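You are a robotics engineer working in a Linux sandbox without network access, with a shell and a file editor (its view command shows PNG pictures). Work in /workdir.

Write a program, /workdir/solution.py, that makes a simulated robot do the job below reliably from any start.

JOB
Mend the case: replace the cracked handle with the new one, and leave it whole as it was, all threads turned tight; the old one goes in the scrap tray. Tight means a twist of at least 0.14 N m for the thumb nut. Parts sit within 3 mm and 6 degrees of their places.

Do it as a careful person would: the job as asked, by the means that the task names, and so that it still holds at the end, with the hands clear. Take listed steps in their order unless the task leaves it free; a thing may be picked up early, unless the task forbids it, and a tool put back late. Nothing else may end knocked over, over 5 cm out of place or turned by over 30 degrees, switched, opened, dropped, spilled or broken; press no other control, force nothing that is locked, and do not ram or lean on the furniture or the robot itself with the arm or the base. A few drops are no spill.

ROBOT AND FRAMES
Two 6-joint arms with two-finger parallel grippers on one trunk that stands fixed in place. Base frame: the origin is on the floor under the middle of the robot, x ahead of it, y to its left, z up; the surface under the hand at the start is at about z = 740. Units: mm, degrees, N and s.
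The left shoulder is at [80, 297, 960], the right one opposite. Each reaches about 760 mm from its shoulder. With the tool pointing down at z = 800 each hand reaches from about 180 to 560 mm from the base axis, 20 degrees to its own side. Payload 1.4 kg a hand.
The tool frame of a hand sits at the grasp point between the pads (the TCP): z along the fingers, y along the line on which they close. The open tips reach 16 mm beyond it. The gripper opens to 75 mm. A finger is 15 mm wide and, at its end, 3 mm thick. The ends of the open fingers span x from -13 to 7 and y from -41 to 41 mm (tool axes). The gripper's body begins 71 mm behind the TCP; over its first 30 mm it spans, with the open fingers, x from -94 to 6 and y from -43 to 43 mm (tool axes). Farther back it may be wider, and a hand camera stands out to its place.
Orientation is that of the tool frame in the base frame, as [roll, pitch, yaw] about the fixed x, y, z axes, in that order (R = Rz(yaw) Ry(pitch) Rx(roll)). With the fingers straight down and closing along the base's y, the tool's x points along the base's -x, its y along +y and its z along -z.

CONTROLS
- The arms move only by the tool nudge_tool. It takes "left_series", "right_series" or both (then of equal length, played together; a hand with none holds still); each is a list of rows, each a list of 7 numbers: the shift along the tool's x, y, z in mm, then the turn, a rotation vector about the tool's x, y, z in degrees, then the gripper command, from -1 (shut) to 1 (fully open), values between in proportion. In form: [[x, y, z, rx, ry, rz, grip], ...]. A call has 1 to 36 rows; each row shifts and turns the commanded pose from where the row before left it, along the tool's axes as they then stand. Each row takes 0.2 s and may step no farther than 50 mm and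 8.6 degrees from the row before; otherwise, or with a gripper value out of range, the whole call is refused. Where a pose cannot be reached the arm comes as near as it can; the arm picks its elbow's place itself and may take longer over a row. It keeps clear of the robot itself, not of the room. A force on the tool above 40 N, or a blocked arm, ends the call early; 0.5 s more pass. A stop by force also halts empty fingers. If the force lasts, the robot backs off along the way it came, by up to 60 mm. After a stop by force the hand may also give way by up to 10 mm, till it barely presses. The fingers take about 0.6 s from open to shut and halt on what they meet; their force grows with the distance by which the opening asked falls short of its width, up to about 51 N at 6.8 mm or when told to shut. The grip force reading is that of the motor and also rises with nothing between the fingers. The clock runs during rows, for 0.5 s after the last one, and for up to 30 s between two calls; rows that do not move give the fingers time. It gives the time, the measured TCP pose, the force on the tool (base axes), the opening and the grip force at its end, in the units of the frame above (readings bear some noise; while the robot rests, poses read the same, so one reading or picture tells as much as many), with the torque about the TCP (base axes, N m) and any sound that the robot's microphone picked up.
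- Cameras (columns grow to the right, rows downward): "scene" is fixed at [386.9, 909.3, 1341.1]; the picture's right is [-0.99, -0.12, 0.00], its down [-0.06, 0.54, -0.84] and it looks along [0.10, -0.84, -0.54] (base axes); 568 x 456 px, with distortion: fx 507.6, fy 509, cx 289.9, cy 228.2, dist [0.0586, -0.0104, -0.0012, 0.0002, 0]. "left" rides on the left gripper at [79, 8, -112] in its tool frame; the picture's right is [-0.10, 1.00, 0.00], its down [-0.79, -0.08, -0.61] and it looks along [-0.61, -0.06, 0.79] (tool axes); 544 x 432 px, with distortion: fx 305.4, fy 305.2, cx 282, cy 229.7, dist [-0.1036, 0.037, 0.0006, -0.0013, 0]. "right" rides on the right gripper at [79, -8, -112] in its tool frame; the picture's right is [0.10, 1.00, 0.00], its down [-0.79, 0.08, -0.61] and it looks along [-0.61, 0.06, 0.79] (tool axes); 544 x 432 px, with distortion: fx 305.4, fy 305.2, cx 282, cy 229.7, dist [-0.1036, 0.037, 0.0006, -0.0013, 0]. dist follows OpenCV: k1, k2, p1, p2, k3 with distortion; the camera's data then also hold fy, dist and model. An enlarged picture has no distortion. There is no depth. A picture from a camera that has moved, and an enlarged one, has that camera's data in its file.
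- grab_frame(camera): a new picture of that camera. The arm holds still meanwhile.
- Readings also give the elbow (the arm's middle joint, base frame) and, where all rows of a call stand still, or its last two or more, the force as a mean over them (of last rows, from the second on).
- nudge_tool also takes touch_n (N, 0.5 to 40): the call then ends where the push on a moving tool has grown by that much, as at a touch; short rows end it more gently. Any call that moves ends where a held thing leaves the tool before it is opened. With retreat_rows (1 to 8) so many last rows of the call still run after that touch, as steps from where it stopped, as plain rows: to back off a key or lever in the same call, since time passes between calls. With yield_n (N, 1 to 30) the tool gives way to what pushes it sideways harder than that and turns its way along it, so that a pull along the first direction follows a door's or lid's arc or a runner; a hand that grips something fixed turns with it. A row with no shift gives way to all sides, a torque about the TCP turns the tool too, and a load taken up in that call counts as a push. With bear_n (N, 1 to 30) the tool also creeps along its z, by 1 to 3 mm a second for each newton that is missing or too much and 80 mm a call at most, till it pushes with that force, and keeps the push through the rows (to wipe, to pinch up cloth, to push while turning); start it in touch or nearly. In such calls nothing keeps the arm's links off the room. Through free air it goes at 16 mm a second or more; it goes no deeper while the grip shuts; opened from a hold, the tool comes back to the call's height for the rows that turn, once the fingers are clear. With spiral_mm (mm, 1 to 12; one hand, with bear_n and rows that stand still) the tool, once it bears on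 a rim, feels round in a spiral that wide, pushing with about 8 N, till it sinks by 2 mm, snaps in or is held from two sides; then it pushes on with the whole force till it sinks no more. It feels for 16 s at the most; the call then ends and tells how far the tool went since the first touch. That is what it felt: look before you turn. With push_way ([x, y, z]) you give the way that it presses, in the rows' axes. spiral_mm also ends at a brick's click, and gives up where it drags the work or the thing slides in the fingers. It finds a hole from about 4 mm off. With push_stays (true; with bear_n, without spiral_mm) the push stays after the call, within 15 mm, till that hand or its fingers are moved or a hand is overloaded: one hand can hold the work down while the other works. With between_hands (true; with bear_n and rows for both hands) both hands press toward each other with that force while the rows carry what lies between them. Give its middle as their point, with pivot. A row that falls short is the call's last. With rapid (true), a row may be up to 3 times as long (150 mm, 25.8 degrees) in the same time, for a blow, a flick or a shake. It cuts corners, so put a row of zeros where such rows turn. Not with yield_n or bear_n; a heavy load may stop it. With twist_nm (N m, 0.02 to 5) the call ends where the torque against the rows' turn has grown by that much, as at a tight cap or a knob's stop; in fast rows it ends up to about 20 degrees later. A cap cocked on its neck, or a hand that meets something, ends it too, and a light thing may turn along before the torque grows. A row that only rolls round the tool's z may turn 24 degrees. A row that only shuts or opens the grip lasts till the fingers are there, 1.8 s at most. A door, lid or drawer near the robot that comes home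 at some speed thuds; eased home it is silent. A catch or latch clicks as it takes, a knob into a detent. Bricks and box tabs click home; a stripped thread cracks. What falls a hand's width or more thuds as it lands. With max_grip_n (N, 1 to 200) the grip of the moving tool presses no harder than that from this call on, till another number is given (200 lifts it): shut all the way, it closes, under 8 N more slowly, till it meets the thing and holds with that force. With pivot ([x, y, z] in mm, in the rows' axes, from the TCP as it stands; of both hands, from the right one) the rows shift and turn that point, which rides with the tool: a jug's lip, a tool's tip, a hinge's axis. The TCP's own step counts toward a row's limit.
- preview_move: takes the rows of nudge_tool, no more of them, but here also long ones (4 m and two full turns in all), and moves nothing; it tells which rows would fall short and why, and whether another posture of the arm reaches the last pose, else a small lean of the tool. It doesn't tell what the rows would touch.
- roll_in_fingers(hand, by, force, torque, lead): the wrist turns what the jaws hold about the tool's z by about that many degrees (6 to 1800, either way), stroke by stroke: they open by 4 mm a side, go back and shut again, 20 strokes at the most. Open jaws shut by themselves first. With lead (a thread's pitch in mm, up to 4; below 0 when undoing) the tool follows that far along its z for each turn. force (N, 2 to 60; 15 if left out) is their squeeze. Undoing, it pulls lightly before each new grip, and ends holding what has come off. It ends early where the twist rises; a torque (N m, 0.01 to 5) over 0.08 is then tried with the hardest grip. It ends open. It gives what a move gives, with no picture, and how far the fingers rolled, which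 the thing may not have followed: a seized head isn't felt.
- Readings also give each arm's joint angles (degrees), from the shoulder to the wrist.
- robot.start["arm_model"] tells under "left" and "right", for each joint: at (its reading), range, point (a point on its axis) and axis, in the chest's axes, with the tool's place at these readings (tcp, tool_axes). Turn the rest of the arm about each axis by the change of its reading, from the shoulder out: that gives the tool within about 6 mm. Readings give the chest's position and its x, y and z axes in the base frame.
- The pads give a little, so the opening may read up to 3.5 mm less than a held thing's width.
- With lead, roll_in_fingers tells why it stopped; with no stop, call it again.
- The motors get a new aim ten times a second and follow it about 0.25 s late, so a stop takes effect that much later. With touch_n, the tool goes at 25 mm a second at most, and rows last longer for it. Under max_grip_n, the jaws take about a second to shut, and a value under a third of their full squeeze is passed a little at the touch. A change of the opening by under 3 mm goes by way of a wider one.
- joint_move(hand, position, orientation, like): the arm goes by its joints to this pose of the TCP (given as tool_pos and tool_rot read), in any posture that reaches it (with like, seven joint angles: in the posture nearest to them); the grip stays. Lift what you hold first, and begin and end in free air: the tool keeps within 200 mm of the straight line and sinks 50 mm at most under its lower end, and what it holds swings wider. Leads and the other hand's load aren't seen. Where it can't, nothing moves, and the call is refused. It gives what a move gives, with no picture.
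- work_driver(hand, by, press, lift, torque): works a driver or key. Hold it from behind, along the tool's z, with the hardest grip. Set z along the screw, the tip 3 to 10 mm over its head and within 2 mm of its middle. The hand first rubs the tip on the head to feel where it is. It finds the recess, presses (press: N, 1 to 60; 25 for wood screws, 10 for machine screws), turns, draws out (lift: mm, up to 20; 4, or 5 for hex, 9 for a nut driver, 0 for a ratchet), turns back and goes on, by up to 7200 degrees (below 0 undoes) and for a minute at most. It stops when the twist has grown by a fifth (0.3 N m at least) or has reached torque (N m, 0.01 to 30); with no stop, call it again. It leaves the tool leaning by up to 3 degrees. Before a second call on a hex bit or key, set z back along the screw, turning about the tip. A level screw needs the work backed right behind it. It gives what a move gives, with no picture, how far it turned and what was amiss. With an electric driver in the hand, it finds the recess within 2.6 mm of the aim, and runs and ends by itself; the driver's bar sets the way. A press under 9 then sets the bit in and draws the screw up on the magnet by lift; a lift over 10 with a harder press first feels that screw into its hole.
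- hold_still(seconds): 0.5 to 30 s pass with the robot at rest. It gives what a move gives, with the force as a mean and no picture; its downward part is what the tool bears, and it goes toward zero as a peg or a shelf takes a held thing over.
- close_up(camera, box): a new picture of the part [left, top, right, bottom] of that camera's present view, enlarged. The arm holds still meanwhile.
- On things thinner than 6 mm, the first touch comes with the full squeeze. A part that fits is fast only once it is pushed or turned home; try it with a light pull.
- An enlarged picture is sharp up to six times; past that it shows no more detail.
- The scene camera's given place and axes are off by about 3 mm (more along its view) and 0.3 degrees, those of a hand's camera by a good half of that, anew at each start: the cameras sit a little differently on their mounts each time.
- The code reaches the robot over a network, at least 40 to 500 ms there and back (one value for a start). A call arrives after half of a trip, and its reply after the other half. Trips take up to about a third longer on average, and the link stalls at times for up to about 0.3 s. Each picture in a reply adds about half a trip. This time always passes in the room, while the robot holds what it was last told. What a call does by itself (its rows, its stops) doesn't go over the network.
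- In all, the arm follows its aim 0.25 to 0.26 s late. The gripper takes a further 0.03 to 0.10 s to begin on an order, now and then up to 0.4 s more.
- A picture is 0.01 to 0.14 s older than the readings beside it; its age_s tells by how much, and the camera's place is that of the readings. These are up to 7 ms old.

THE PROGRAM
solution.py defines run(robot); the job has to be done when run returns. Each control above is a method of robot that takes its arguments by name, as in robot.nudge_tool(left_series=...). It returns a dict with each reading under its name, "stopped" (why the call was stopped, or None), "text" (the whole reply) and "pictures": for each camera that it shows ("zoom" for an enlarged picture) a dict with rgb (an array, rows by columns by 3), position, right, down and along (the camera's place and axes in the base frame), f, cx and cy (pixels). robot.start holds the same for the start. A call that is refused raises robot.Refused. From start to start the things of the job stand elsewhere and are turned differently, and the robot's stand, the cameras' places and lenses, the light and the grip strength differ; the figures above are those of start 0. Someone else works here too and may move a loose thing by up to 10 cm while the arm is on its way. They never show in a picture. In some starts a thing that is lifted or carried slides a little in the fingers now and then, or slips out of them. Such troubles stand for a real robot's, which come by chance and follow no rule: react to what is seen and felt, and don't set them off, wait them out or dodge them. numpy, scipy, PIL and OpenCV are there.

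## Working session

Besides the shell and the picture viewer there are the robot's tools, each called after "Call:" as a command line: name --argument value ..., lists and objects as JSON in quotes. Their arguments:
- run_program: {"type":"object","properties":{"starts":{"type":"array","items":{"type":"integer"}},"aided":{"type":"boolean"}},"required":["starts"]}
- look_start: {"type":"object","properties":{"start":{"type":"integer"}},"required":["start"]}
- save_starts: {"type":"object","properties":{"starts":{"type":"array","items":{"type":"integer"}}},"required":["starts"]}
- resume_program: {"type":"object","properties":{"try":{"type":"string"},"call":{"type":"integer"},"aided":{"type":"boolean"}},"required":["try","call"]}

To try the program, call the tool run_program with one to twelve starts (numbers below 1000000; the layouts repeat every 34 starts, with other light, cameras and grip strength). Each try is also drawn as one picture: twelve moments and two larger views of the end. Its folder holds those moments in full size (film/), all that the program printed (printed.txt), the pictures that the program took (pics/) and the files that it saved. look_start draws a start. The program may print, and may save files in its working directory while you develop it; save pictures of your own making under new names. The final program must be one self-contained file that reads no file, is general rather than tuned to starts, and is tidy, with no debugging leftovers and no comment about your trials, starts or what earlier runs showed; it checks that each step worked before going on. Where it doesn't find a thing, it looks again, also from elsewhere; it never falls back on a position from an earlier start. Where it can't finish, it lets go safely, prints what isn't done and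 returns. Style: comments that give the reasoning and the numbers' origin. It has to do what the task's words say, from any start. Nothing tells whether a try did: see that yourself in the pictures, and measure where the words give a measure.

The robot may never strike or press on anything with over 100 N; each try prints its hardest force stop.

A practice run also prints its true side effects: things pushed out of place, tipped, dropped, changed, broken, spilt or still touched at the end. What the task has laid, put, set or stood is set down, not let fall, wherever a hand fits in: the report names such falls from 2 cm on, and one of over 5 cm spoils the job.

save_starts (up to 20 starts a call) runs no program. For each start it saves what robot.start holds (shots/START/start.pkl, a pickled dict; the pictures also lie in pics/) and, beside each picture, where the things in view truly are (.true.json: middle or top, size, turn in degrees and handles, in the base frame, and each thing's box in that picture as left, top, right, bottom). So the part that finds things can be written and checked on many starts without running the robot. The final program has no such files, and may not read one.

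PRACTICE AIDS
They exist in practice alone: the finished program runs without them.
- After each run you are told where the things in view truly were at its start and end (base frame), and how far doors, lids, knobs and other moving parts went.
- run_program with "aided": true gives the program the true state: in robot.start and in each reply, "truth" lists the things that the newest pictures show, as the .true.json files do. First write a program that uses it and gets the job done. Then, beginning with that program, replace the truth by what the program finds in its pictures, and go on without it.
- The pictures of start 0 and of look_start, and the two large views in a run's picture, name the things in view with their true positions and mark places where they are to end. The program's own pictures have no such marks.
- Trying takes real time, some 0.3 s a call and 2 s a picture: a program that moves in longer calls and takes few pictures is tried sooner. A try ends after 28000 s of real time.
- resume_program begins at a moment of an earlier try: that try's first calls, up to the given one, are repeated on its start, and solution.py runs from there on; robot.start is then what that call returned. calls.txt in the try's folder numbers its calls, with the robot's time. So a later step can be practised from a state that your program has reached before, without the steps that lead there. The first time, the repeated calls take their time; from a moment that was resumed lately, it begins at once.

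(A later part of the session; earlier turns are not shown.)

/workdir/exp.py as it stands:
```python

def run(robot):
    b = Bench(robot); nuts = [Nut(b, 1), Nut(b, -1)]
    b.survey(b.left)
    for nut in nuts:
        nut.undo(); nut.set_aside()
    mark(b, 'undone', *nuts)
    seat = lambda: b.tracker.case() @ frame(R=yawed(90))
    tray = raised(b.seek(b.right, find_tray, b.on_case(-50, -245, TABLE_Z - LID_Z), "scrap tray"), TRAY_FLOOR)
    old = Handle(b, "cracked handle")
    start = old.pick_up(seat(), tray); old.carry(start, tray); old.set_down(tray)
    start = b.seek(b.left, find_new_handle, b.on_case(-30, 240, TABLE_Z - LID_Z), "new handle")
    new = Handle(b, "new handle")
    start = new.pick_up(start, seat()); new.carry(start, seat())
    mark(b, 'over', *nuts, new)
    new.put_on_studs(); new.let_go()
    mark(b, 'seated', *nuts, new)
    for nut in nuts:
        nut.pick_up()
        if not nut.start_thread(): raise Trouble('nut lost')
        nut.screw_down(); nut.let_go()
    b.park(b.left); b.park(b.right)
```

Call:
run_program --starts '[36,48,34,42]' --aided true

```text
start 36: the program crashed; ended at 647 s after 363 calls; force stops 0; side effects: none; picture: runs/014_start36/film.png
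truly, at the start (base frame, mm): handle middle [432.0, 291.0, 765.0], turned 4.0 degrees; thumb nut middle [415.0, 100.0, 853.0], turned -90.0 degrees; thumb nut middle [415.0, -100.0, 853.0], turned -90.0 degrees; cracked handle middle [415.0, 0.0, 865.0], turned -90.0 degrees; scrap tray top [365.0, -245.0, 744.0], turned -90.0 degrees; case middle [413.0, 0.0, 796.0], turned -90.0 degrees; scrap tray middle [365.0, -245.0, 755.0], turned -90.0 degrees; leather ring middle [305.0, -440.0, 746.0], turned -90.0 degrees; leather ring middle [385.0, -440.0, 746.0], turned -90.0 degrees; leaflet middle [676.0, -93.0, 873.0], turned -104.0 degrees; steel washer middle [465.0, -432.0, 744.0], turned -90.0 degrees
truly, at the end (base frame, mm): handle middle [415.0, 0.0, 865.0], turned -90.0 degrees; thumb nut middle [414.0, 101.0, 855.0], turned 145.0 degrees; thumb nut middle [375.0, -99.0, 847.0], turned -151.0 degrees; cracked handle middle [367.0, -242.0, 769.0], turned 180.0 degrees; scrap tray top [365.0, -245.0, 744.0], turned -90.0 degrees; case middle [413.0, 1.0, 796.0], turned -90.0 degrees; scrap tray middle [365.0, -245.0, 755.0], turned -90.0 degrees; leather ring middle [305.0, -440.0, 746.0], turned -90.0 degrees; leather ring middle [385.0, -440.0, 746.0], turned -90.0 degrees; leaflet middle [676.0, -93.0, 873.0], turned -104.0 degrees; rubber end cap middle [290.0, -525.0, 759.0], turned -90.0 degrees; plug stand middle [290.0, -525.0, 748.0], turned -90.0 degrees; steel washer middle [465.0, -432.0, 744.0], turned -90.0 degrees; leather ring middle [370.0, -515.0, 746.0], turned -90.0 degrees; maul head middle [460.0, -515.0, 770.0], turned -90.0 degrees; maul core middle [415.0, -660.0, 850.0], turned -90.0 degrees
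Traceback (most recent call last):
  File "solution.py", line 1281, in run
    try: _run(Spy(robot))
         ~~~~^^^^^^^^^^^^
  File "solution.py", line 1250, in run
    nut.screw_down(); nut.let_go()
    ~~~~~~~~~~~~~~^^
  File "solution.py", line 1021, in screw_down
    height = self.regrip(yaw, self.high, height)
  File "solution.py", line 890, in regrip
    return self.find_on_stud(height, end)
           ~~~~~~~~~~~~~~~~~^^^^^^^^^^^^^
  File "solution.py", line 894, in find_on_stud
    place = self.straddle(self.on_stud(height), yaw)
  File "solution.py", line 871, in straddle
    raise Trouble(f"the fingers did not get round the {self.name}")
<run_path>.Trouble: the fingers did not get round the left thumb nut

start 48: the program crashed; ended at 256 s after 158 calls; force stops 0; side effects: none; picture: runs/014_start48/film.png
truly, at the start (base frame, mm): handle middle [517.0, 345.0, 765.0], turned 139.0 degrees; thumb nut middle [515.0, 200.0, 853.0], turned -90.0 degrees; thumb nut middle [515.0, 0.0, 853.0], turned -90.0 degrees; cracked handle middle [515.0, 100.0, 865.0], turned -90.0 degrees; scrap tray top [465.0, -145.0, 744.0], turned -90.0 degrees; scrap tray middle [465.0, -145.0, 755.0], turned -90.0 degrees; case middle [513.0, 100.0, 796.0], turned -90.0 degrees; leather ring middle [405.0, -340.0, 746.0], turned -90.0 degrees; leather ring middle [485.0, -340.0, 746.0], turned -90.0 degrees; rubber end cap middle [390.0, -425.0, 759.0], turned -90.0 degrees; plug stand middle [390.0, -425.0, 748.0], turned -90.0 degrees
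truly, at the end (base frame, mm): handle middle [517.0, 345.0, 765.0], turned 139.0 degrees; thumb nut middle [515.0, 0.0, 856.0], turned 37.0 degrees; cracked handle middle [515.0, 100.0, 865.0], turned -90.0 degrees; scrap tray top [465.0, -145.0, 744.0], turned -90.0 degrees; case middle [513.0, 100.0, 796.0], turned -90.0 degrees; scrap tray middle [465.0, -145.0, 755.0], turned -90.0 degrees; leaflet middle [779.0, 161.0, 873.0], turned -85.0 degrees; steel washer middle [565.0, -332.0, 744.0], turned -90.0 degrees; leather ring middle [485.0, -340.0, 746.0], turned -90.0 degrees; maul head middle [560.0, -415.0, 770.0], turned -90.0 degrees
Traceback (most recent call last):
  File "solution.py", line 1281, in run
    try: _run(Spy(robot))
         ~~~~^^^^^^^^^^^^
  File "solution.py", line 1235, in run
    nut.undo(); nut.set_aside()
    ~~~~~~~~^^
  File "solution.py", line 933, in undo
    height = self.find_on_stud(height, self.low)
  File "solution.py", line 896, in find_on_stud
    raise Trouble(f"the {self.name} is not on its stud")
<run_path>.Trouble: the right thumb nut is not on its stud

start 34: the program crashed; ended at 181 s after 117 calls; force stops 0; side effects: none; picture: runs/014_start34/film.png
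truly, at the start (base frame, mm): handle middle [548.0, 412.0, 765.0], turned 152.0 degrees; thumb nut middle [515.0, 250.0, 853.0], turned -90.0 degrees; thumb nut middle [515.0, 50.0, 853.0], turned -90.0 degrees; cracked handle middle [515.0, 150.0, 865.0], turned -90.0 degrees; scrap tray top [465.0, -95.0, 744.0], turned -90.0 degrees; scrap tray middle [465.0, -95.0, 755.0], turned -90.0 degrees; case middle [513.0, 150.0, 796.0], turned -90.0 degrees; leather ring middle [405.0, -290.0, 746.0], turned -90.0 degrees; leather ring middle [485.0, -290.0, 746.0], turned -90.0 degrees
truly, at the end (base frame, mm): handle middle [548.0, 412.0, 765.0], turned 152.0 degrees; thumb nut middle [475.0, 253.0, 847.0], turned 180.0 degrees; thumb nut middle [515.0, 50.0, 853.0], turned -90.0 degrees; cracked handle middle [515.0, 150.0, 865.0], turned -90.0 degrees; scrap tray top [465.0, -95.0, 744.0], turned -90.0 degrees; case middle [513.0, 150.0, 796.0], turned -90.0 degrees; scrap tray middle [465.0, -95.0, 755.0], turned -90.0 degrees; leaflet middle [768.0, 74.0, 873.0], turned -101.0 degrees; rubber end cap middle [390.0, -375.0, 759.0], turned -90.0 degrees; leather ring middle [405.0, -290.0, 746.0], turned -90.0 degrees; plug stand middle [390.0, -375.0, 748.0], turned -90.0 degrees; leather ring middle [470.0, -365.0, 746.0], turned -90.0 degrees; leather ring middle [485.0, -290.0, 746.0], turned -90.0 degrees; steel washer middle [565.0, -282.0, 744.0], turned -90.0 degrees; maul core middle [515.0, -510.0, 850.0], turned -90.0 degrees; maul head middle [560.0, -365.0, 770.0], turned -90.0 degrees
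Traceback (most recent call last):
  File "solution.py", line 1281, in run
    try: _run(Spy(robot))
         ~~~~^^^^^^^^^^^^
  File "solution.py", line 1235, in run
    nut.undo(); nut.set_aside()
    ~~~~~~~~^^
  File "solution.py", line 920, in undo
    height = self.find_on_stud(FOOT, self.low)
  File "solution.py", line 894, in find_on_stud
    place = self.straddle(self.on_stud(height), yaw)
  File "solution.py", line 871, in straddle
    raise Trouble(f"the fingers did not get round the {self.name}")
<run_path>.Trouble: the fingers did not get round the right thumb nut

start 42: the program crashed; ended at 295 s after 170 calls; force stops 0; side effects: none; picture: runs/014_start42/film.png
truly, at the start (base frame, mm): handle middle [452.0, 229.0, 765.0], turned -164.0 degrees; thumb nut middle [465.0, 50.0, 853.0], turned -90.0 degrees; thumb nut middle [465.0, -150.0, 853.0], turned -90.0 degrees; cracked handle middle [465.0, -50.0, 865.0], turned -90.0 degrees; scrap tray top [415.0, -295.0, 744.0], turned -90.0 degrees; case middle [464.0, -50.0, 796.0], turned -90.0 degrees; scrap tray middle [415.0, -295.0, 755.0], turned -90.0 degrees; leather ring middle [355.0, -490.0, 746.0], turned -90.0 degrees; leather ring middle [435.0, -490.0, 746.0], turned -90.0 degrees
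truly, at the end (base frame, mm): handle middle [452.0, 229.0, 765.0], turned -164.0 degrees; thumb nut middle [424.0, 48.0, 847.0], turned -155.0 degrees; thumb nut middle [465.0, -150.0, 859.0], turned -55.0 degrees; cracked handle middle [465.0, -50.0, 865.0], turned -90.0 degrees; scrap tray top [415.0, -295.0, 744.0], turned -90.0 degrees; case middle [463.0, -50.0, 796.0], turned -90.0 degrees; scrap tray middle [415.0, -295.0, 755.0], turned -90.0 degrees; leaflet middle [737.0, -132.0, 873.0], turned -91.0 degrees; leather ring middle [435.0, -490.0, 746.0], turned -90.0 degrees; leather ring middle [355.0, -490.0, 746.0], turned -90.0 degrees; maul head middle [510.0, -565.0, 770.0], turned -90.0 degrees
Traceback (most recent call last):
  File "solution.py", line 1281, in run
    try: _run(Spy(robot))
         ~~~~^^^^^^^^^^^^
  File "solution.py", line 1235, in run
    nut.undo(); nut.set_aside()
                ~~~~~~~~~~~~~^^
  File "solution.py", line 979, in set_aside
    raise Trouble(f"the {self.name} was lost")
<run_path>.Trouble: the right thumb nut was lost
```

```bash
cd /workdir && ls && wc -l src/*.py exp.py && cat mk.sh && cat src/a_base.py
```

```text
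a1.py
a2.py
a3.py
a4.py
a5.py
cam4.pkl
dev.py
exp.py
fing.pkl
kin.py
lib0.py
mk.sh
pics
runs
sheet.py
shots
solution.py
src
src_old1
start0
t1.py
t2.py
t3.py
t4.py
t5.py
t6.py
tab.py
v
  136 src/a_base.py
  298 src/b_view.py
   96 src/c_hand.py
  158 src/d_hand.py
   81 src/e_job.py
  286 src/f_nut.py
  174 src/g_handle.py
   51 src/z_dev.py
   22 exp.py
 1302 total
cd /workdir; cat src/a_base.py src/b_view.py src/c_hand.py src/d_hand.py src/e_job.py src/f_nut.py src/g_handle.py exp.py src/z_dev.py > solution.py; python -m pyflakes solution.py 2>/dev/null; python -c "compile(open('solution.py').read(),'s','exec')"
from functools import reduce
from itertools import takewhile
from types import SimpleNamespace

import cv2
import numpy as np
from scipy.spatial.transform import Rotation

HANDS = ("left", "right")
SIDE = {"left": 1, "right": -1}          # sign of y on each hand's own side
TABLE_Z = 740.0
LID_Z = 838.8
STITCH_X, STITCH_Y = 70.8, 135.8
WALL_X, WALL_Y = 78.8, 143.8
WALL_SEAMS = (-25.6, -37.4, -89.8)
STUD_Y = 100.0
OPEN = 75.0
FOOT = 7.2
STUD_TOP = 13.0
TRAY_FLOOR, TRAY_RIM = 4.0, 30.0
BAR_Z, BAR_RADIUS = 40.0, 7.3
DOWN = np.diag([-1.0, 1.0, -1.0])        # fingers down, camera on the robot's side


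def rot(rotvec_deg):
    return cv2.Rodrigues(np.radians(np.asarray(rotvec_deg, float)))[0]


def rotvec(R):
    return Rotation.from_matrix(R).as_rotvec(degrees=True)


def frame(p=(0, 0, 0), R=None):
    T = np.eye(4)
    T[:3, 3] = p
    if R is not None:
        T[:3, :3] = R
    return T


def inv(T):
    return frame(-T[:3, :3].T @ T[:3, 3], T[:3, :3].T)


def apply(T, points):
    return np.asarray(points, float) @ T[:3, :3].T + T[:3, 3]


def displaced(T, d):
    """T shifted by d[:3] and turned by d[3:] about its own origin (outer axes)."""
    return frame(T[:3, 3] + d[:3], rot(d[3:]) @ T[:3, :3])


def shifted(T, vector):
    return frame(T[:3, 3] + vector, T[:3, :3])


def raised(T, mm):
    return shifted(T, [0, 0, mm])


def difference(A, B):
    """The d for which displaced(B, d) is A."""
    return np.r_[A[:3, 3] - B[:3, 3], rotvec(A[:3, :3] @ B[:3, :3].T)]


def yawed(deg):
    return rot([0, 0, deg])


def heading(T):
    return np.degrees(np.arctan2(T[1, 0], T[0, 0]))


def apart(A, B):
    return np.linalg.norm(A[:3, 3] - B[:3, 3])


def unit(v):
    return v / np.linalg.norm(v, axis=-1, keepdims=True)


class Arm:
    """Kinematics of one arm from robot.start, with a model of its errors."""
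    JOINTS = [0, 1, 3, 4, 5, 6]           # the third of the seven readings is a dummy
    ERROR_SD = np.r_[0.7, 0.7, 0.9, 2.0, 2.5, 3.5, 0.4, 0.4, 0.8, 2, 2, 2, 0.3, 0.3, 1.5, 1.5, 1.5, 0.4, 0.4]

    def __init__(self, start, hand):
        model, chest = start["arm_model"][hand], np.array(start["chest position"])
        self.at = np.array(model["at"])[self.JOINTS]
        self.axes = unit(np.array(model["axis"])[self.JOINTS])
        self.points = np.array(model["point"])[self.JOINTS] + chest
        self.limits = np.array(model["range"], float)[self.JOINTS]
        self.limits[2, 0] = 22.0              # the elbow is straight, and weak, at 14 degrees
        self.tool = frame(np.array(model["tcp"]) + chest,
                          Rotation.from_matrix(np.array(model["tool_axes"]).T).as_matrix())

    def forward(self, q):
        """Tool pose, and each joint's axis and point, at the joint angles q."""
        T, axes, points = np.eye(4), np.empty((6, 3)), np.empty((6, 3))
        for i, (axis, point) in enumerate(zip(self.axes, self.points)):
            axes[i], points[i] = T[:3, :3] @ axis, apply(T, point)
            R = rot(axis * (q[i] - self.at[i]))
            T = T @ frame(point - R @ point, R)
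        return T @ self.tool, axes, points

    def guess(self, T):
        """Rough joint angles for a pose with the fingers more or less down."""
        x, y = T[:2, 3] - self.points[0, :2]
        swing, heading = np.degrees([np.arctan2(y, x), np.arctan2(-T[0, 1], T[1, 1])])
        sense = np.sign(self.axes[0, 2])      # the arms are mirror images
        return np.array([sense * swing, 35, 85, 55, 90, sense * ((swing - heading + 180) % 360 - 180)])

    def inverse(self, T, q):
        """Joint angles for T near q, and how far (deg) they stay inside the limits."""
        weight = np.r_[1, 1, 1, 3.5, 3.5, 3.5]       # 1 degree moves the wrist by 3.5 mm
        q = np.array(q, float)
        for _ in range(30):
            now, axes, points = self.forward(q)
            miss = difference(T, now) * weight
            if np.linalg.norm(miss) < 0.05:
                return q, min((q - self.limits[:, 0]).min(), (self.limits[:, 1] - q).min())
            J = np.vstack([np.radians(np.cross(axes, now[:3, 3] - points)).T, axes.T]) * weight[:, None]
            step = np.linalg.solve(J.T @ J + 0.005 * np.eye(6), J.T @ miss)
            q += step * min(1.0, 20 / np.abs(step).max())
            q[2] = max(q[2], 16.0)
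        return q, -np.linalg.norm(miss)

    def true_pose(self, read, q, e):
        """Where the tool truly is when it reads `read`, given the error parameters e."""
        ideal, _, points = self.forward(q)
        lever = np.linalg.norm((points[4] - points[1:4])[:, :2], axis=1) / 300
        offsets = e[:6] + np.r_[0, e[6:9] * lever, 0, 0]
        T = read @ inv(ideal) @ self.forward(q + offsets)[0]
        stand = frame(points[0] + e[9:12], rot([e[12], e[13], 0])) @ frame(-points[0])
        return stand @ T @ frame(e[14:17], rot([e[17], e[18], 0]))
```

```bash
cd /workdir && cat src/b_view.py
```

```text
# ---------------------------------------------------------------- pictures

class View:
    """An undistorted picture with the pose of its camera (x right, y down, z along)."""

    def __init__(self, picture, pose):
        self.rgb = np.asarray(picture["rgb"], np.float32)
        self.f, self.centre = picture["f"], np.array([picture["cx"], picture["cy"]])
        self.pose = pose

    def project(self, points, pose=None):
        local = apply(inv(self.pose if pose is None else pose), points)
        return local[..., :2] / np.maximum(local[..., 2:], 1.0) * self.f + self.centre

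    def inside(self, pixels, border=4):
        size = np.array(self.rgb.shape[1::-1])
        return ((pixels > border) & (pixels < size - 1 - border)).all(-1)

    def sample(self, pixels, image=None, border=cv2.BORDER_REPLICATE):
        image = self.rgb if image is None else image
        flat = pixels.reshape(len(pixels), -1, 2).astype(np.float32)
        values = cv2.remap(image, flat, None, cv2.INTER_LINEAR, borderMode=border)
        return values.reshape(pixels.shape[:-1] + image.shape[2:])

    def on_level(self, pixels, z):
        """The points at height z that the pixels show."""
        flat = (np.asarray(pixels, float) - self.centre) / self.f
        rays = np.concatenate([flat, np.ones_like(flat[..., :1])], -1) @ self.pose[:3, :3].T
        return self.pose[:3, 3] + rays * (z - self.pose[2, 3]) / np.minimum(rays[..., 2:], -1e-3)


def camera_pose(picture):
    axes = np.array([picture["right"], picture["down"], picture["along"]]).T
    return frame(picture["position"], Rotation.from_matrix(axes).as_matrix())


# Colours are told by ratios, with room for each camera's cast and gain.
def green(rgb):
    return (rgb[..., 1] > 1.08 * rgb[..., 0]) & (rgb[..., 1] > rgb[..., 2])


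def darkness(rgb):
    return -np.log(rgb.mean(-1) + 15)


def segments(corners, spacing):
    """Cut a polyline into pieces about `spacing` long: their middles and half vectors."""
    middles, halves = [], []
    for a, b in zip(np.array(corners[:-1], float), np.array(corners[1:], float)):
        count = max(round(np.linalg.norm(b - a) / spacing), 1)
        middles += [a + (b - a) * (i + 0.5) / count for i in range(count)]
        halves += [(b - a) / count / 2] * count
    return np.array(middles), np.array(halves)


def step_edge(level, least):
    """In each row of `level`, where it falls most steeply, and whether by `least` or more."""
    fall = (level[:, :-12] + level[:, 3:-9] - level[:, 9:-3] - level[:, 12:]) / 2
    rows, peak = np.arange(len(level)), fall.argmax(1)
    near = level[rows[:, None], peak[:, None] + np.arange(13)]
    slope = np.clip(near[:, :-1] - near[:, 1:], 1e-6, None) ** 2
    return peak + slope @ np.arange(0.5, 12) / slope.sum(1), fall[rows, peak] > least


class Seams:
    """The case's stitched seams: pale thread on green leather, in the lid's frame."""

    def __init__(self):
        seams = []
        for s in (1, -1):
            seams.append(([s * STITCH_X, -124, 0], [s * STITCH_X, 124, 0], [0, 0, 1]))
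            seams.append(([-59, s * STITCH_Y, 0], [59, s * STITCH_Y, 0], [0, 0, 1]))
            for z in WALL_SEAMS:
                seams.append(([s * WALL_X, -130, z], [s * WALL_X, 130, z], [s, 0, 0]))
                seams.append(([-65, s * WALL_Y, z], [65, s * WALL_Y, z], [0, s, 0]))
        # Pieces of 10 mm bridge the gaps between the stitches.
        pieces = [segments(seam[:2], 10) for seam in seams]
        self.points, self.halves = (np.vstack(part) for part in zip(*pieces))
        self.normals = np.vstack([[seam[2]] * len(piece[0]) for seam, piece in zip(seams, pieces)])
        self.lid = self.points[self.normals[:, 2] > 0]

    def outline(self, eye, reach):
        seen = (unit(eye - self.points) * self.normals).sum(1) > 0.3
        if reach > 5:                         # the walls' seams lie close enough to be mixed up
            seen &= self.normals[:, 2] > 0
        return self.points[seen], self.halves[seen], np.cross(self.halves, self.normals)[seen]

    def candidates(self, view, around, span):
        """Where the lid's rectangle of seams may lie, from the thread seen in the picture."""
        ground = cv2.medianBlur(view.rgb.astype(np.uint8), 7).astype(np.float32)
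        leather = (ground[..., 1] > 1.2 * ground[..., 0]) & (ground[..., 1] > 1.08 * ground[..., 2])
        thread = leather & (view.rgb[..., 0] - ground[..., 0] > 0.4 * (ground[..., 0] + 20))
        image = np.minimum(cv2.GaussianBlur(thread.astype(np.float32), (0, 0), 2.5), 0.1)
        return search(view, image, self.lid, np.ones(len(self.lid)), around, span, np.arange(-30, 31, 3), 5)

    def bare(self, view, camera):
        """How many pieces of the lid's seams, seen from this camera, would lie on plain leather."""
        pixels = view.project(self.lid, camera)
        steps = np.arange(-5.0, 6)
        patch = view.sample(pixels[:, None] + np.stack(np.meshgrid(steps, steps), -1).reshape(-1, 2))
        red = patch[..., 0]                   # the thread is far redder than the leather
        plain = green(patch).all(1) & (red.max(1) - np.median(red, 1) < 0.3 * (np.median(red, 1) + 20))
        return (plain & view.inside(pixels)).sum()

    def locate(self, profile):
        before, middle, after = profile[:, :-12], profile[:, 6:-6], profile[:, 12:]
        ground = np.maximum(before[..., 0], after[..., 0])
        ridge = (middle[..., 0] - ground) / (ground + 20) * (green(before) & green(after))
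        rows, peak = np.arange(len(profile)), ridge.argmax(1)
        near = profile[rows[:, None], peak[:, None] + np.arange(3, 10), 0] - ground[rows, peak, None]
        near = np.clip(near, 1e-6, None)
        return peak + near @ np.arange(3, 10) / near.sum(1), ridge[rows, peak] > 0.25


class Fingers:
    """The outline of the open fingers' ends, in the tool's frame."""
    # Measured on pictures of the gripper: x, y outward from the pad, z.
    PAD = [(7, 0, 16), (-4.6, 0, 16), (-11.1, 0, 9), (-18.6, 0, 0), (-28.1, 0, -15)]
    BACK = [(6.8, 2.6, 13), (6.8, 6.1, -7)]

    def __init__(self):
        self.parts = []
        for s in (1, -1):
            for line, outward in ((self.PAD, [-1, -1, 1]), (self.BACK, [0, 1, 0])):
                points, halves = segments((np.array(line) + [0, OPEN / 2, 0]) * [1, s, 1], 2.5)
                self.parts.append((points, halves, np.tile(np.array(outward) * [1, s, 1], (len(points), 1))))

    def outline(self, eye, reach):
        return [np.vstack(part) for part in zip(*self.parts)]

    def locate(self, profile):
        return step_edge(darkness(profile), 0.25)


class Solids:
    """A thing made of convex parts (their corners), known by its colour against all else."""

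    def __init__(self, parts, level, least, spacing):
        self.parts, self.level, self.least, self.spacing = parts, level, least, spacing

    def outline(self, eye, reach):
        along = unit(np.vstack(self.parts).mean(0) - eye)
        axes = np.linalg.svd(along[None])[2][1:]

        def flat(points):
            return ((points - eye) @ axes.T / ((points - eye) @ along)[:, None] * 1000).astype(np.float32)

        rims = [part[cv2.convexHull(flat(part), returnPoints=False)[:, 0]] for part in self.parts]
        result = []
        for rim in rims:
            points, halves = segments(np.vstack([rim, rim[:1]]), self.spacing)
            # Pieces seen end on give no direction; those in front of another part, no edge.
            clear = np.linalg.norm(np.cross(halves, unit(points - eye)), axis=1) > 0.12 * self.spacing
            for other in rims:
                if other is not rim:
                    contour = flat(other)
                    clear &= np.array([cv2.pointPolygonTest(contour, p.tolist(), True) < -2 for p in flat(points)])
            result.append((points[clear], halves[clear], points[clear] - rim.mean(0)))
        return [np.vstack(part) for part in zip(*result)]

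    def locate(self, profile):
        return step_edge(self.level(profile), self.least)


def ring(radius, z, count=24):
    angles = np.linspace(0, 2 * np.pi, count, endpoint=False)
    return np.stack([radius * np.cos(angles), radius * np.sin(angles), np.full(count, z)], 1)


def brassiness(rgb):
    r, g, b = np.moveaxis(np.log(rgb + 6), -1, 0)
    return np.clip(np.minimum(r - b, 1.5 * (g - b)), 0, 0.9)


NUT_PROFILE = [(10, 0), (10, 10), (8.3, 12), (5, 13.4), (1, 14)]
NUT = Solids([np.vstack([ring(r, z) for r, z in NUT_PROFILE])], brassiness, 0.25, 2.5)


def brownness(rgb):
    """Either handle is redder than the teal table, the green lid and, by less, the floor."""
    return np.clip(np.log((rgb[..., 0] + 6) / (rgb[..., 1] + 6)), -0.4, 0.5)


def handle_parts():
    """A handle's feet and the pieces of its arch; x runs along it, z up from its underside."""
    sole = [(102 + x, y) for x, y, _ in ring(14, 0) if x > -1] + [(43, 11), (43, -11), (46, 14), (46, -14)]
    feet = [np.array([(s * x, y, z) for x, y in sole for z in (0.5, FOOT - 0.5)]) for s in (1, -1)]
    half = np.array([(52, 0, FOOT), (51, 0, 20), (46, 0, 31), (38, 0, 37.5), (27, 0, BAR_Z)])
    spine = np.vstack([half, half[::-1] * [-1, 1, 1]])
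    hoops = [point + ring(BAR_RADIUS, 0, 16)[:, :2] @ [[0, 1, 0], np.cross([0, 1, 0], way)]
             for point, way in zip(spine, unit(np.gradient(spine, axis=0)))]
    return feet + [np.vstack(pair) for pair in zip(hoops, hoops[1:])]


HANDLE = Solids(handle_parts(), brownness, 0.2, 5)


def redness(rgb):
    return np.clip(np.log((rgb[..., 0] + 6) / (rgb[..., 1] + 6)), 0, 1)


TRAY = Solids([np.vstack([ring(10, TRAY_RIM - 1, 12) + [130 * i, 47.5 * k, 0] for i in (1, -1) for k in (1, -1)]
                         + [[(136 * i, 53 * k, 0) for i in (1, -1) for k in (1, -1)]])], redness, 0.35, 10)


def match(view, model, camera, reach):
    """Look up to `reach` pixels across the model's outline for where the picture shows it."""
    points, halves, outward = model.outline(camera[:3, 3], reach)
    pixels = view.project(points, camera)
    seen = view.inside(pixels)
    points, halves, outward, pixels = points[seen], halves[seen], outward[seen], pixels[seen]
    if len(points) == 0:
        return points, pixels, pixels
    run = view.project(points[:, None] + halves[:, None] * np.linspace(-1, 1, 15)[:, None], camera)
    across = unit(run[:, -1] - run[:, 0])[:, ::-1] * [-1, 1]
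    across *= np.sign(((view.project(points + 0.1 * outward, camera) - pixels) * across).sum(1))[:, None]
    steps = np.arange(-reach - 3, reach + 3.01, 0.5)
    index, good = model.locate(view.sample(run[:, :, None] + across[:, None, None] * steps[:, None]).mean(1))
    return points[good], (pixels + across * (steps[0] + 0.5 * index)[:, None])[good], across[good]


def fit(views, model, cameras, covariance, reaches, start=None, noise=0.4):
    """Fit parameters d, whose prior is 0 with this covariance, to the model's outline.

    cameras(d) gives each view's camera in the model's frame; `noise` is in pixels.
    Returns d, its covariance and the model's points that were found in their places.
    """
    information = np.linalg.inv(covariance)
    d = np.zeros(len(covariance)) if start is None else np.array(start, float)
    for reach in reaches:
        found = [match(view, model, camera, reach) for view, camera in zip(views, cameras(d))]

        def misses(change):
            return np.concatenate([((view.project(points, camera) - pixels) * across).sum(1)
                                   for view, camera, (points, pixels, across) in zip(views, cameras(change), found)])

        J = np.stack([misses(d + 0.01 * step) - misses(d) for step in np.eye(len(d))], 1) / 0.01
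        for scale in np.geomspace(max(reach / 2, noise), 0.7 * noise, 6):
            miss = misses(d)                  # outliers are weighted out ever more firmly
            weight = 1 / (1 + (miss / scale) ** 2) ** 2 / max(scale, noise) ** 2
            H = J.T @ (J * weight[:, None]) + information
            d = d - np.linalg.solve(H, J.T @ (weight * miss) + information @ d)
    return d, np.linalg.inv(H), np.vstack([points for points, _, _ in found])[np.abs(misses(d)) < 1.2 * noise]


def search(view, image, points, weights, around, span, turns, count=3):
    """Slide and turn weighted model points over a feature image; the best places (frames)."""
    shifts = np.arange(-span, span + 1, 4.0)
    grid = np.stack(np.meshgrid(shifts, shifts, [0.0], indexing="ij"), -1).reshape(-1, 3) + around[:3, 3]
    scores = np.stack([
        view.sample(view.project(grid[:, None] + points @ (yawed(turn) @ around[:3, :3]).T),
                    image, cv2.BORDER_CONSTANT) @ weights for turn in turns], 1)
    places = []
    for _ in range(count):
        where, turn = np.unravel_index(scores.argmax(), scores.shape)
        places.append(frame(grid[where], yawed(turns[turn]) @ around[:3, :3]))
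        scores[np.linalg.norm(grid - grid[where], axis=1) < 15] = -np.inf
    return places


def find_on_table(view, model, mask, inner, outer, around, span):
    """The best fit of a model standing on the table: its frame and the share of its outline found.

    The search wants the points `inner` on the colour mask, and the points `outer` off it.
    """
    image = cv2.GaussianBlur(mask.astype(np.float32), (0, 0), 1.5)
    weights = np.r_[np.full(len(inner), 1 / len(inner)), np.full(len(outer), -1 / len(outer))]
    places = search(view, image, np.vstack([inner, outer]), weights, around, span, np.arange(-90, 90, 6))
    place, share = max((refit_on_table(view, model, place, 8) for place in places), key=lambda result: result[1])
    # Cut off by the picture's edge, a long thing could lie anywhere along its length.
    whole = view.inside(view.project(apply(place, np.vstack(model.parts)))).all()
    return place, share if whole else min(share, 0.4)


def refit_on_table(view, model, place, mm):
    def moved(d):
        return displaced(place, np.r_[d[:2], 0, 0, 0, d[2]])

    reach = np.clip(2 * mm * view.f / apart(place, view.pose), 8, 40)
    d, _, found = fit([view], model, lambda d: [inv(moved(d)) @ view.pose], np.diag([mm, mm, mm / 2]) ** 2.0,
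                      (reach, reach / 2, 4, 3), noise=1.3)
    return moved(d), len(found) / len(model.outline((inv(moved(d)) @ view.pose)[:3, 3], 3)[0])


def find_tray(view, around):
    r, g, b = np.moveaxis(view.rgb, -1, 0)
    inner = np.array([(x, y, 20) for x in range(-125, 126, 50) for y in (-40, 0, 40)])
    outer = segments([(155, 72, 20), (-155, 72, 20), (-155, -72, 20), (155, -72, 20), (155, 72, 20)], 50)[0]
    return find_on_table(view, TRAY, (r > 1.6 * g) & (g < 1.35 * b), inner, outer, around, 160)


def find_new_handle(view, around):
    r, g, b = np.moveaxis(view.rgb, -1, 0)
    inner = np.array([(x, 0, BAR_Z if abs(x) < 45 else FOOT) for x in (-110, -90, -75, -36, -18, 0, 18, 36, 75, 90, 110)])
    outer = np.array([(x, y, 0) for x in (-100, -75, 75, 100) for y in (-24, 24)] + [(-128, 0, 0), (128, 0, 0)])
    return find_on_table(view, HANDLE, (r > 1.35 * g) & (g > 1.2 * b), inner, outer, around, 200)
```

```bash
cd /workdir && cat src/c_hand.py src/d_hand.py
```

```text
# ---------------------------------------------------------------- where the hands are

class Tracker:
    """Kalman filter for the case's place (x, y, yaw) and both arms' error parameters.

    The arms' readings are off by millimetres and degrees, but every picture of the
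    case's seams tells where the camera truly is.  All that follows is relative to the
    case, so an error common to the case and both arms does no harm.
    """
    PLAY_SD = np.r_[0.7, 0.7, 0.7, 0.25, 0.25, 0.25]     # what the error model leaves over
    SEAMS = Seams()

    def __init__(self, start):
        self.arms = {hand: Arm(start, hand) for hand in HANDS}
        n = len(Arm.ERROR_SD)
        self.part = {"left": slice(3, 3 + n), "right": slice(3 + n, 3 + 2 * n)}
        self.x = np.r_[450.0, 50, 0, np.zeros(2 * n)]     # the middle of the workspace
        self.P = np.diag(np.r_[0, 0, 0, Arm.ERROR_SD, Arm.ERROR_SD] ** 2)
        self.play = {hand: np.zeros(6) for hand in HANDS}
        self.found = False

    def case(self, x=None):
        x = self.x if x is None else x
        return frame([x[0], x[1], LID_Z], yawed(x[2]))

    def loosen(self, mm, degrees):
        self.P[:3, :3] += np.diag([mm ** 2, mm ** 2, degrees ** 2])

    def tool(self, hand, read, q):
        return displaced(self.arms[hand].true_pose(read, q, self.x[self.part[hand]]), self.play[hand])

    def expect(self, hand, play):
        """The camera's expected pose in the case's frame, its Jacobian and its covariance."""
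        read, q, part = hand.read, hand.q, self.part[hand.name]

        def camera(x, offset):
            return inv(self.case(x)) @ displaced(hand.arm.true_pose(read, q, x[part]), offset) @ hand.mount

        still, steps = np.zeros(6), 0.01 * np.eye(len(self.x))
        prior, J = camera(self.x, still), np.zeros((6, len(self.x)))
        for i in np.r_[0:3, part]:
            J[:, i] = difference(camera(self.x + steps[i], still), prior) / 0.01
        G = np.stack([difference(camera(self.x, 0.01 * step), prior) / 0.01 for step in np.eye(6)], 1)
        return prior, J, J @ self.P @ J.T + G * (play * self.PLAY_SD) ** 2 @ G.T

    def measure(self, hand, view, slack, play, reaches, place=None):
        """What a picture would teach if the case had been shifted by about `slack` mm.

        The fit starts from the expected place of the case or from the one given.  The
        result counts the pieces of seam found (0 for an unsound fit) and holds the new state.
        """
        x, P = self.x, self.P
        self.x, self.P = x.copy(), P.copy()
        self.loosen(slack, slack / 4)
        if slack > 20:
            self.x[:3] = *place[:2, 3], rotvec(place[:3, :3])[2]
        prior, J, S = self.expect(hand, play)
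        start = None if place is None else difference(inv(place) @ view.pose, prior)
        d, after, found = fit([view], self.SEAMS, lambda d: [displaced(prior, d)], S, reaches, start)
        gain = self.P @ J.T @ np.linalg.inv(S)
        state = self.x + gain @ d, self.P - gain @ (S - after) @ gain.T
        self.x, self.P = x, P
        camera, lid = displaced(prior, d), found[found[:, 2] == 0]
        # Handle and fingers hide some of the seams, but bare leather in their place is a wrong fit.
        bare = self.SEAMS.bare(view, camera)
        sound = len(lid) >= max(8, 3 * bare) and d @ np.linalg.solve(S, d) < 40
        # One seam can confirm an old place; a new one takes seams that run both ways.
        long_ones = (np.abs(lid[:, 0]) == STITCH_X).sum()
        both_ways = min(long_ones, len(lid) - long_ones) >= 3
        sound &= both_ways or (slack == 0 and place is None)
        return SimpleNamespace(count=(len(found) - bare) * sound, bare=bare, both_ways=both_ways, camera=camera, state=state)

    def update(self, hand, view, touching, search):
        """Learn from a picture, by the mildest assumption that fits; False if none does."""
        play, fits = 5 if touching else 1, []          # an arm that pushes or pulls bends unread
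        if hand.ready:
            fits = [self.measure(hand, view, slack, max(play, 1 + slack / 2), reaches) for slack, reaches in
                    ((0, (8, 4, 2)), (0, (20, 8, 4, 2)), (3, (20, 8, 4, 2)), (8, (45, 20, 8, 4, 2)))]
        in_view = view.inside(view.project(apply(self.case(), self.SEAMS.lid))).sum()
        if not any(f.count and f.both_ways for f in fits) and (in_view >= 20 or search):
            anew = [self.measure(hand, view, slack, play, (12, 6, 3, 2), place)
                    for place in self.SEAMS.candidates(view, self.case(), 160) for slack in (0, 60)[not self.found:]]
            fits += [f for f in anew if f.count >= 30]
        best = fits and reduce(lambda a, b: b if b.count > 1.1 * a.count + 1 else a, fits)
        if not best or not best.count:
            trace("   seams NONE", [int(f.bare) for f in fits])
            return False
        self.x, self.P = best.state
        view.pose = self.case() @ best.camera
        modelled = hand.arm.true_pose(hand.read, hand.q, self.x[self.part[hand.name]])
        self.play[hand.name] = difference(view.pose @ inv(hand.mount), modelled)
        self.found = True
        trace("   seams", best.count, best.both_ways, [int(f.count) for f in fits], best.bare, self.x[:3], self.play[hand.name])
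        return best.both_ways


class Trouble(Exception):
    """A step could not be done; the text says which."""


class Hand:
    """One arm, moved in true coordinates as the tracker knows them."""

    def __init__(self, bench, name):
        self.bench, self.tracker, self.name, self.side = bench, bench.tracker, name, SIDE[name]
        self.arm = self.tracker.arms[name]
        self.opening = OPEN
        self.aim = self.read                  # the commanded pose, as the arm would read it
        self.mount = inv(self.read) @ camera_pose(bench.readings["pictures"][name])
        self.lens = {key: bench.readings["pictures"][name][key] for key in ("f", "cx", "cy")}
        self.calibrated = self.ready = False  # has it seen its own fingers, and the case?

    def reading(self, what):
        return self.bench.readings[f"{self.name}_{what}"]

    @property
    def read(self):
        turn = Rotation.from_euler("xyz", self.reading("tool_rot"), degrees=True)
        return frame(self.reading("tool_pos"), turn.as_matrix())

    @property
    def q(self):
        return np.array(self.reading("joint angles"))[Arm.JOINTS]

    @property
    def pose(self):
        return self.tracker.tool(self.name, self.read, self.q)

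    @property
    def gap(self):
        return self.reading("finger_gap")

    def to_read(self, target):
        """What the arm has to read for the tool to be truly at target, and its margin there."""
        read, q = displaced(target, difference(self.read, self.pose)), self.arm.guess(target)
        for _ in range(3):
            q, margin = self.arm.inverse(read, q)
            if margin < -30:
                break
            read = displaced(read, difference(target, self.tracker.tool(self.name, read, q)))
        return read, margin

    def margin(self, *targets):
        return min(self.to_read(target)[1] for target in targets)

    def within_reach(self, target):
        """The target, drawn back toward the shoulder if the arm does not reach it."""
        inward = unit(np.r_[self.arm.points[0, :2] - target[:2, 3], 0])
        for back in range(0, 200, 10):
            near = shifted(target, inward * back)
            if self.margin(near) > 2:
                break
        return near

    def row(self, step=np.zeros(6)):
        return [*map(float, step), 2 * self.opening / OPEN - 1]

    def rows(self, reads, mm, degrees):
        """Rows that lead the command through these poses in steps of at most this size."""
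        rows, now = [], self.aim
        for goal in reads:
            d = difference(goal, now)
            count = int(max(np.linalg.norm(d[:3]) / mm, np.linalg.norm(d[3:]) / degrees)) + 1
            for _ in range(count):
                rows.append(self.row((d.reshape(2, 3) / count @ now[:3, :3]).ravel()))
                now = displaced(now, d / count)
        return rows

    def play(self, rows, **options):
        """Run rows; True if all of them ran."""
        for first in range(0, len(rows), 36):
            reply = self.bench.call("nudge_tool", **{f"{self.name}_series": rows[first:first + 36]}, **options)
            if reply["stopped"] or "out of reach" in reply["text"]:
                self.aim = self.read          # the command now starts from where the arm got to
                return False
            for row in rows[first:first + 36]:
                self.aim = self.aim @ frame(row[:3], rot(row[3:6]))
        return True

    def move(self, *targets, mm=30, degrees=8, **options):
        return self.play(self.rows([self.to_read(target)[0] for target in targets], mm, degrees), **options)

    def fly(self, *targets, **options):
        """A move through free air, whose end also tells how far the arm rests off its command."""
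        done = self.move(*targets, **options)
        self.aim = displaced(self.aim, 0.5 * difference(self.read, self.aim))
        return done

    def glide(self, *targets, mm=12, degrees=8, **options):
        """A short move that allows for how far the arm now hangs off its command."""
        offset = np.r_[difference(self.aim, self.read)[:3], 0, 0, 0]
        return self.play(self.rows([displaced(self.to_read(T)[0], offset) for T in targets], mm, degrees), **options)

    def travel(self, target):
        """A long move high over the table, by way of the joints so that the wrist turns the open way."""
        read = self.to_read(target)[0]
        q = self.arm.inverse(read, self.arm.guess(read))[0]
        count = int(np.abs(q - self.q).max() / 25) + 1
        reads = [self.arm.forward(self.q + (q - self.q) * k / count)[0] for k in range(1, count)]
        for between in reads:
            between[2, 3] = max(between[2, 3], min(self.read[2, 3], read[2, 3]))
        if not self.play(self.rows(reads + [read], 40, 8)):
            self.move(target)
        self.aim = displaced(self.aim, 0.5 * difference(self.read, self.aim))

    def land(self, target, mm=(1.2, 1.2, 1.2), tries=6):
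        """Nudge the tool, against the joints' friction, till it rests at the target."""
        for _ in range(tries):
            miss = difference(target, self.pose)
            if (np.abs(miss[:3]) < mm).all():
                return True
            if np.linalg.norm(self.aim[:3, 3] - self.read[:3, 3]) > 12:
                break                         # friction holds it back by less: it has met something
            self.play(self.rows([displaced(self.aim, 0.7 * miss)], 10, 4))
        return False

    def shift(self, vector, mm=10, **options):
        return self.play(self.rows([shifted(self.aim, vector)], mm, 4), **options)

    def grip(self, opening, **options):
        self.opening = opening
        self.play([self.row()], **options)
        return self.gap

    def picture(self, box=(0, 0, 544, 432)):
        reply = self.bench.call("close_up", camera=self.name, box=[int(v) for v in box])
        return View(reply["pictures"]["zoom"], self.pose @ self.mount)

    def zoom(self, centre, radius):
        """An enlarged picture of a ball in the room."""
        x, y, z = apply(inv(self.pose @ self.mount), centre)
        lens = self.lens
        half = np.clip(lens["f"] * radius / z, 46, 215)       # pictures stay sharp up to six times
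        u = np.clip(lens["cx"] + lens["f"] * x / z, 1.25 * half, 544 - 1.25 * half)
        v = np.clip(lens["cy"] + lens["f"] * y / z, half, 432 - half)
        return self.picture((u - 1.25 * half, v - half, u + 1.25 * half, v + half))

    def calibrate(self):
        """Find the camera's place on the gripper, up to 4 mm off, from the open fingers' outline."""
        view = self.picture((150, 130, 410, 338))
        d, _, found = fit([view], Fingers(), lambda d: [displaced(self.mount, np.r_[d, 0, 0, 0])],
                          np.eye(3) * 6, (20, 8, 3), noise=0.8)
        if min((found[:, 1] > 0).sum(), (found[:, 1] < 0).sum()) < 14:
            return False
        self.mount = displaced(self.mount, np.r_[d, 0, 0, 0])
        return True

    def look(self, touching=False, search=False):
        """Take a picture and learn from the case's seams; its .seams tells if they were seen."""
        view = self.picture()
        view.seams = self.tracker.update(self, view, touching, search)
        return view
```

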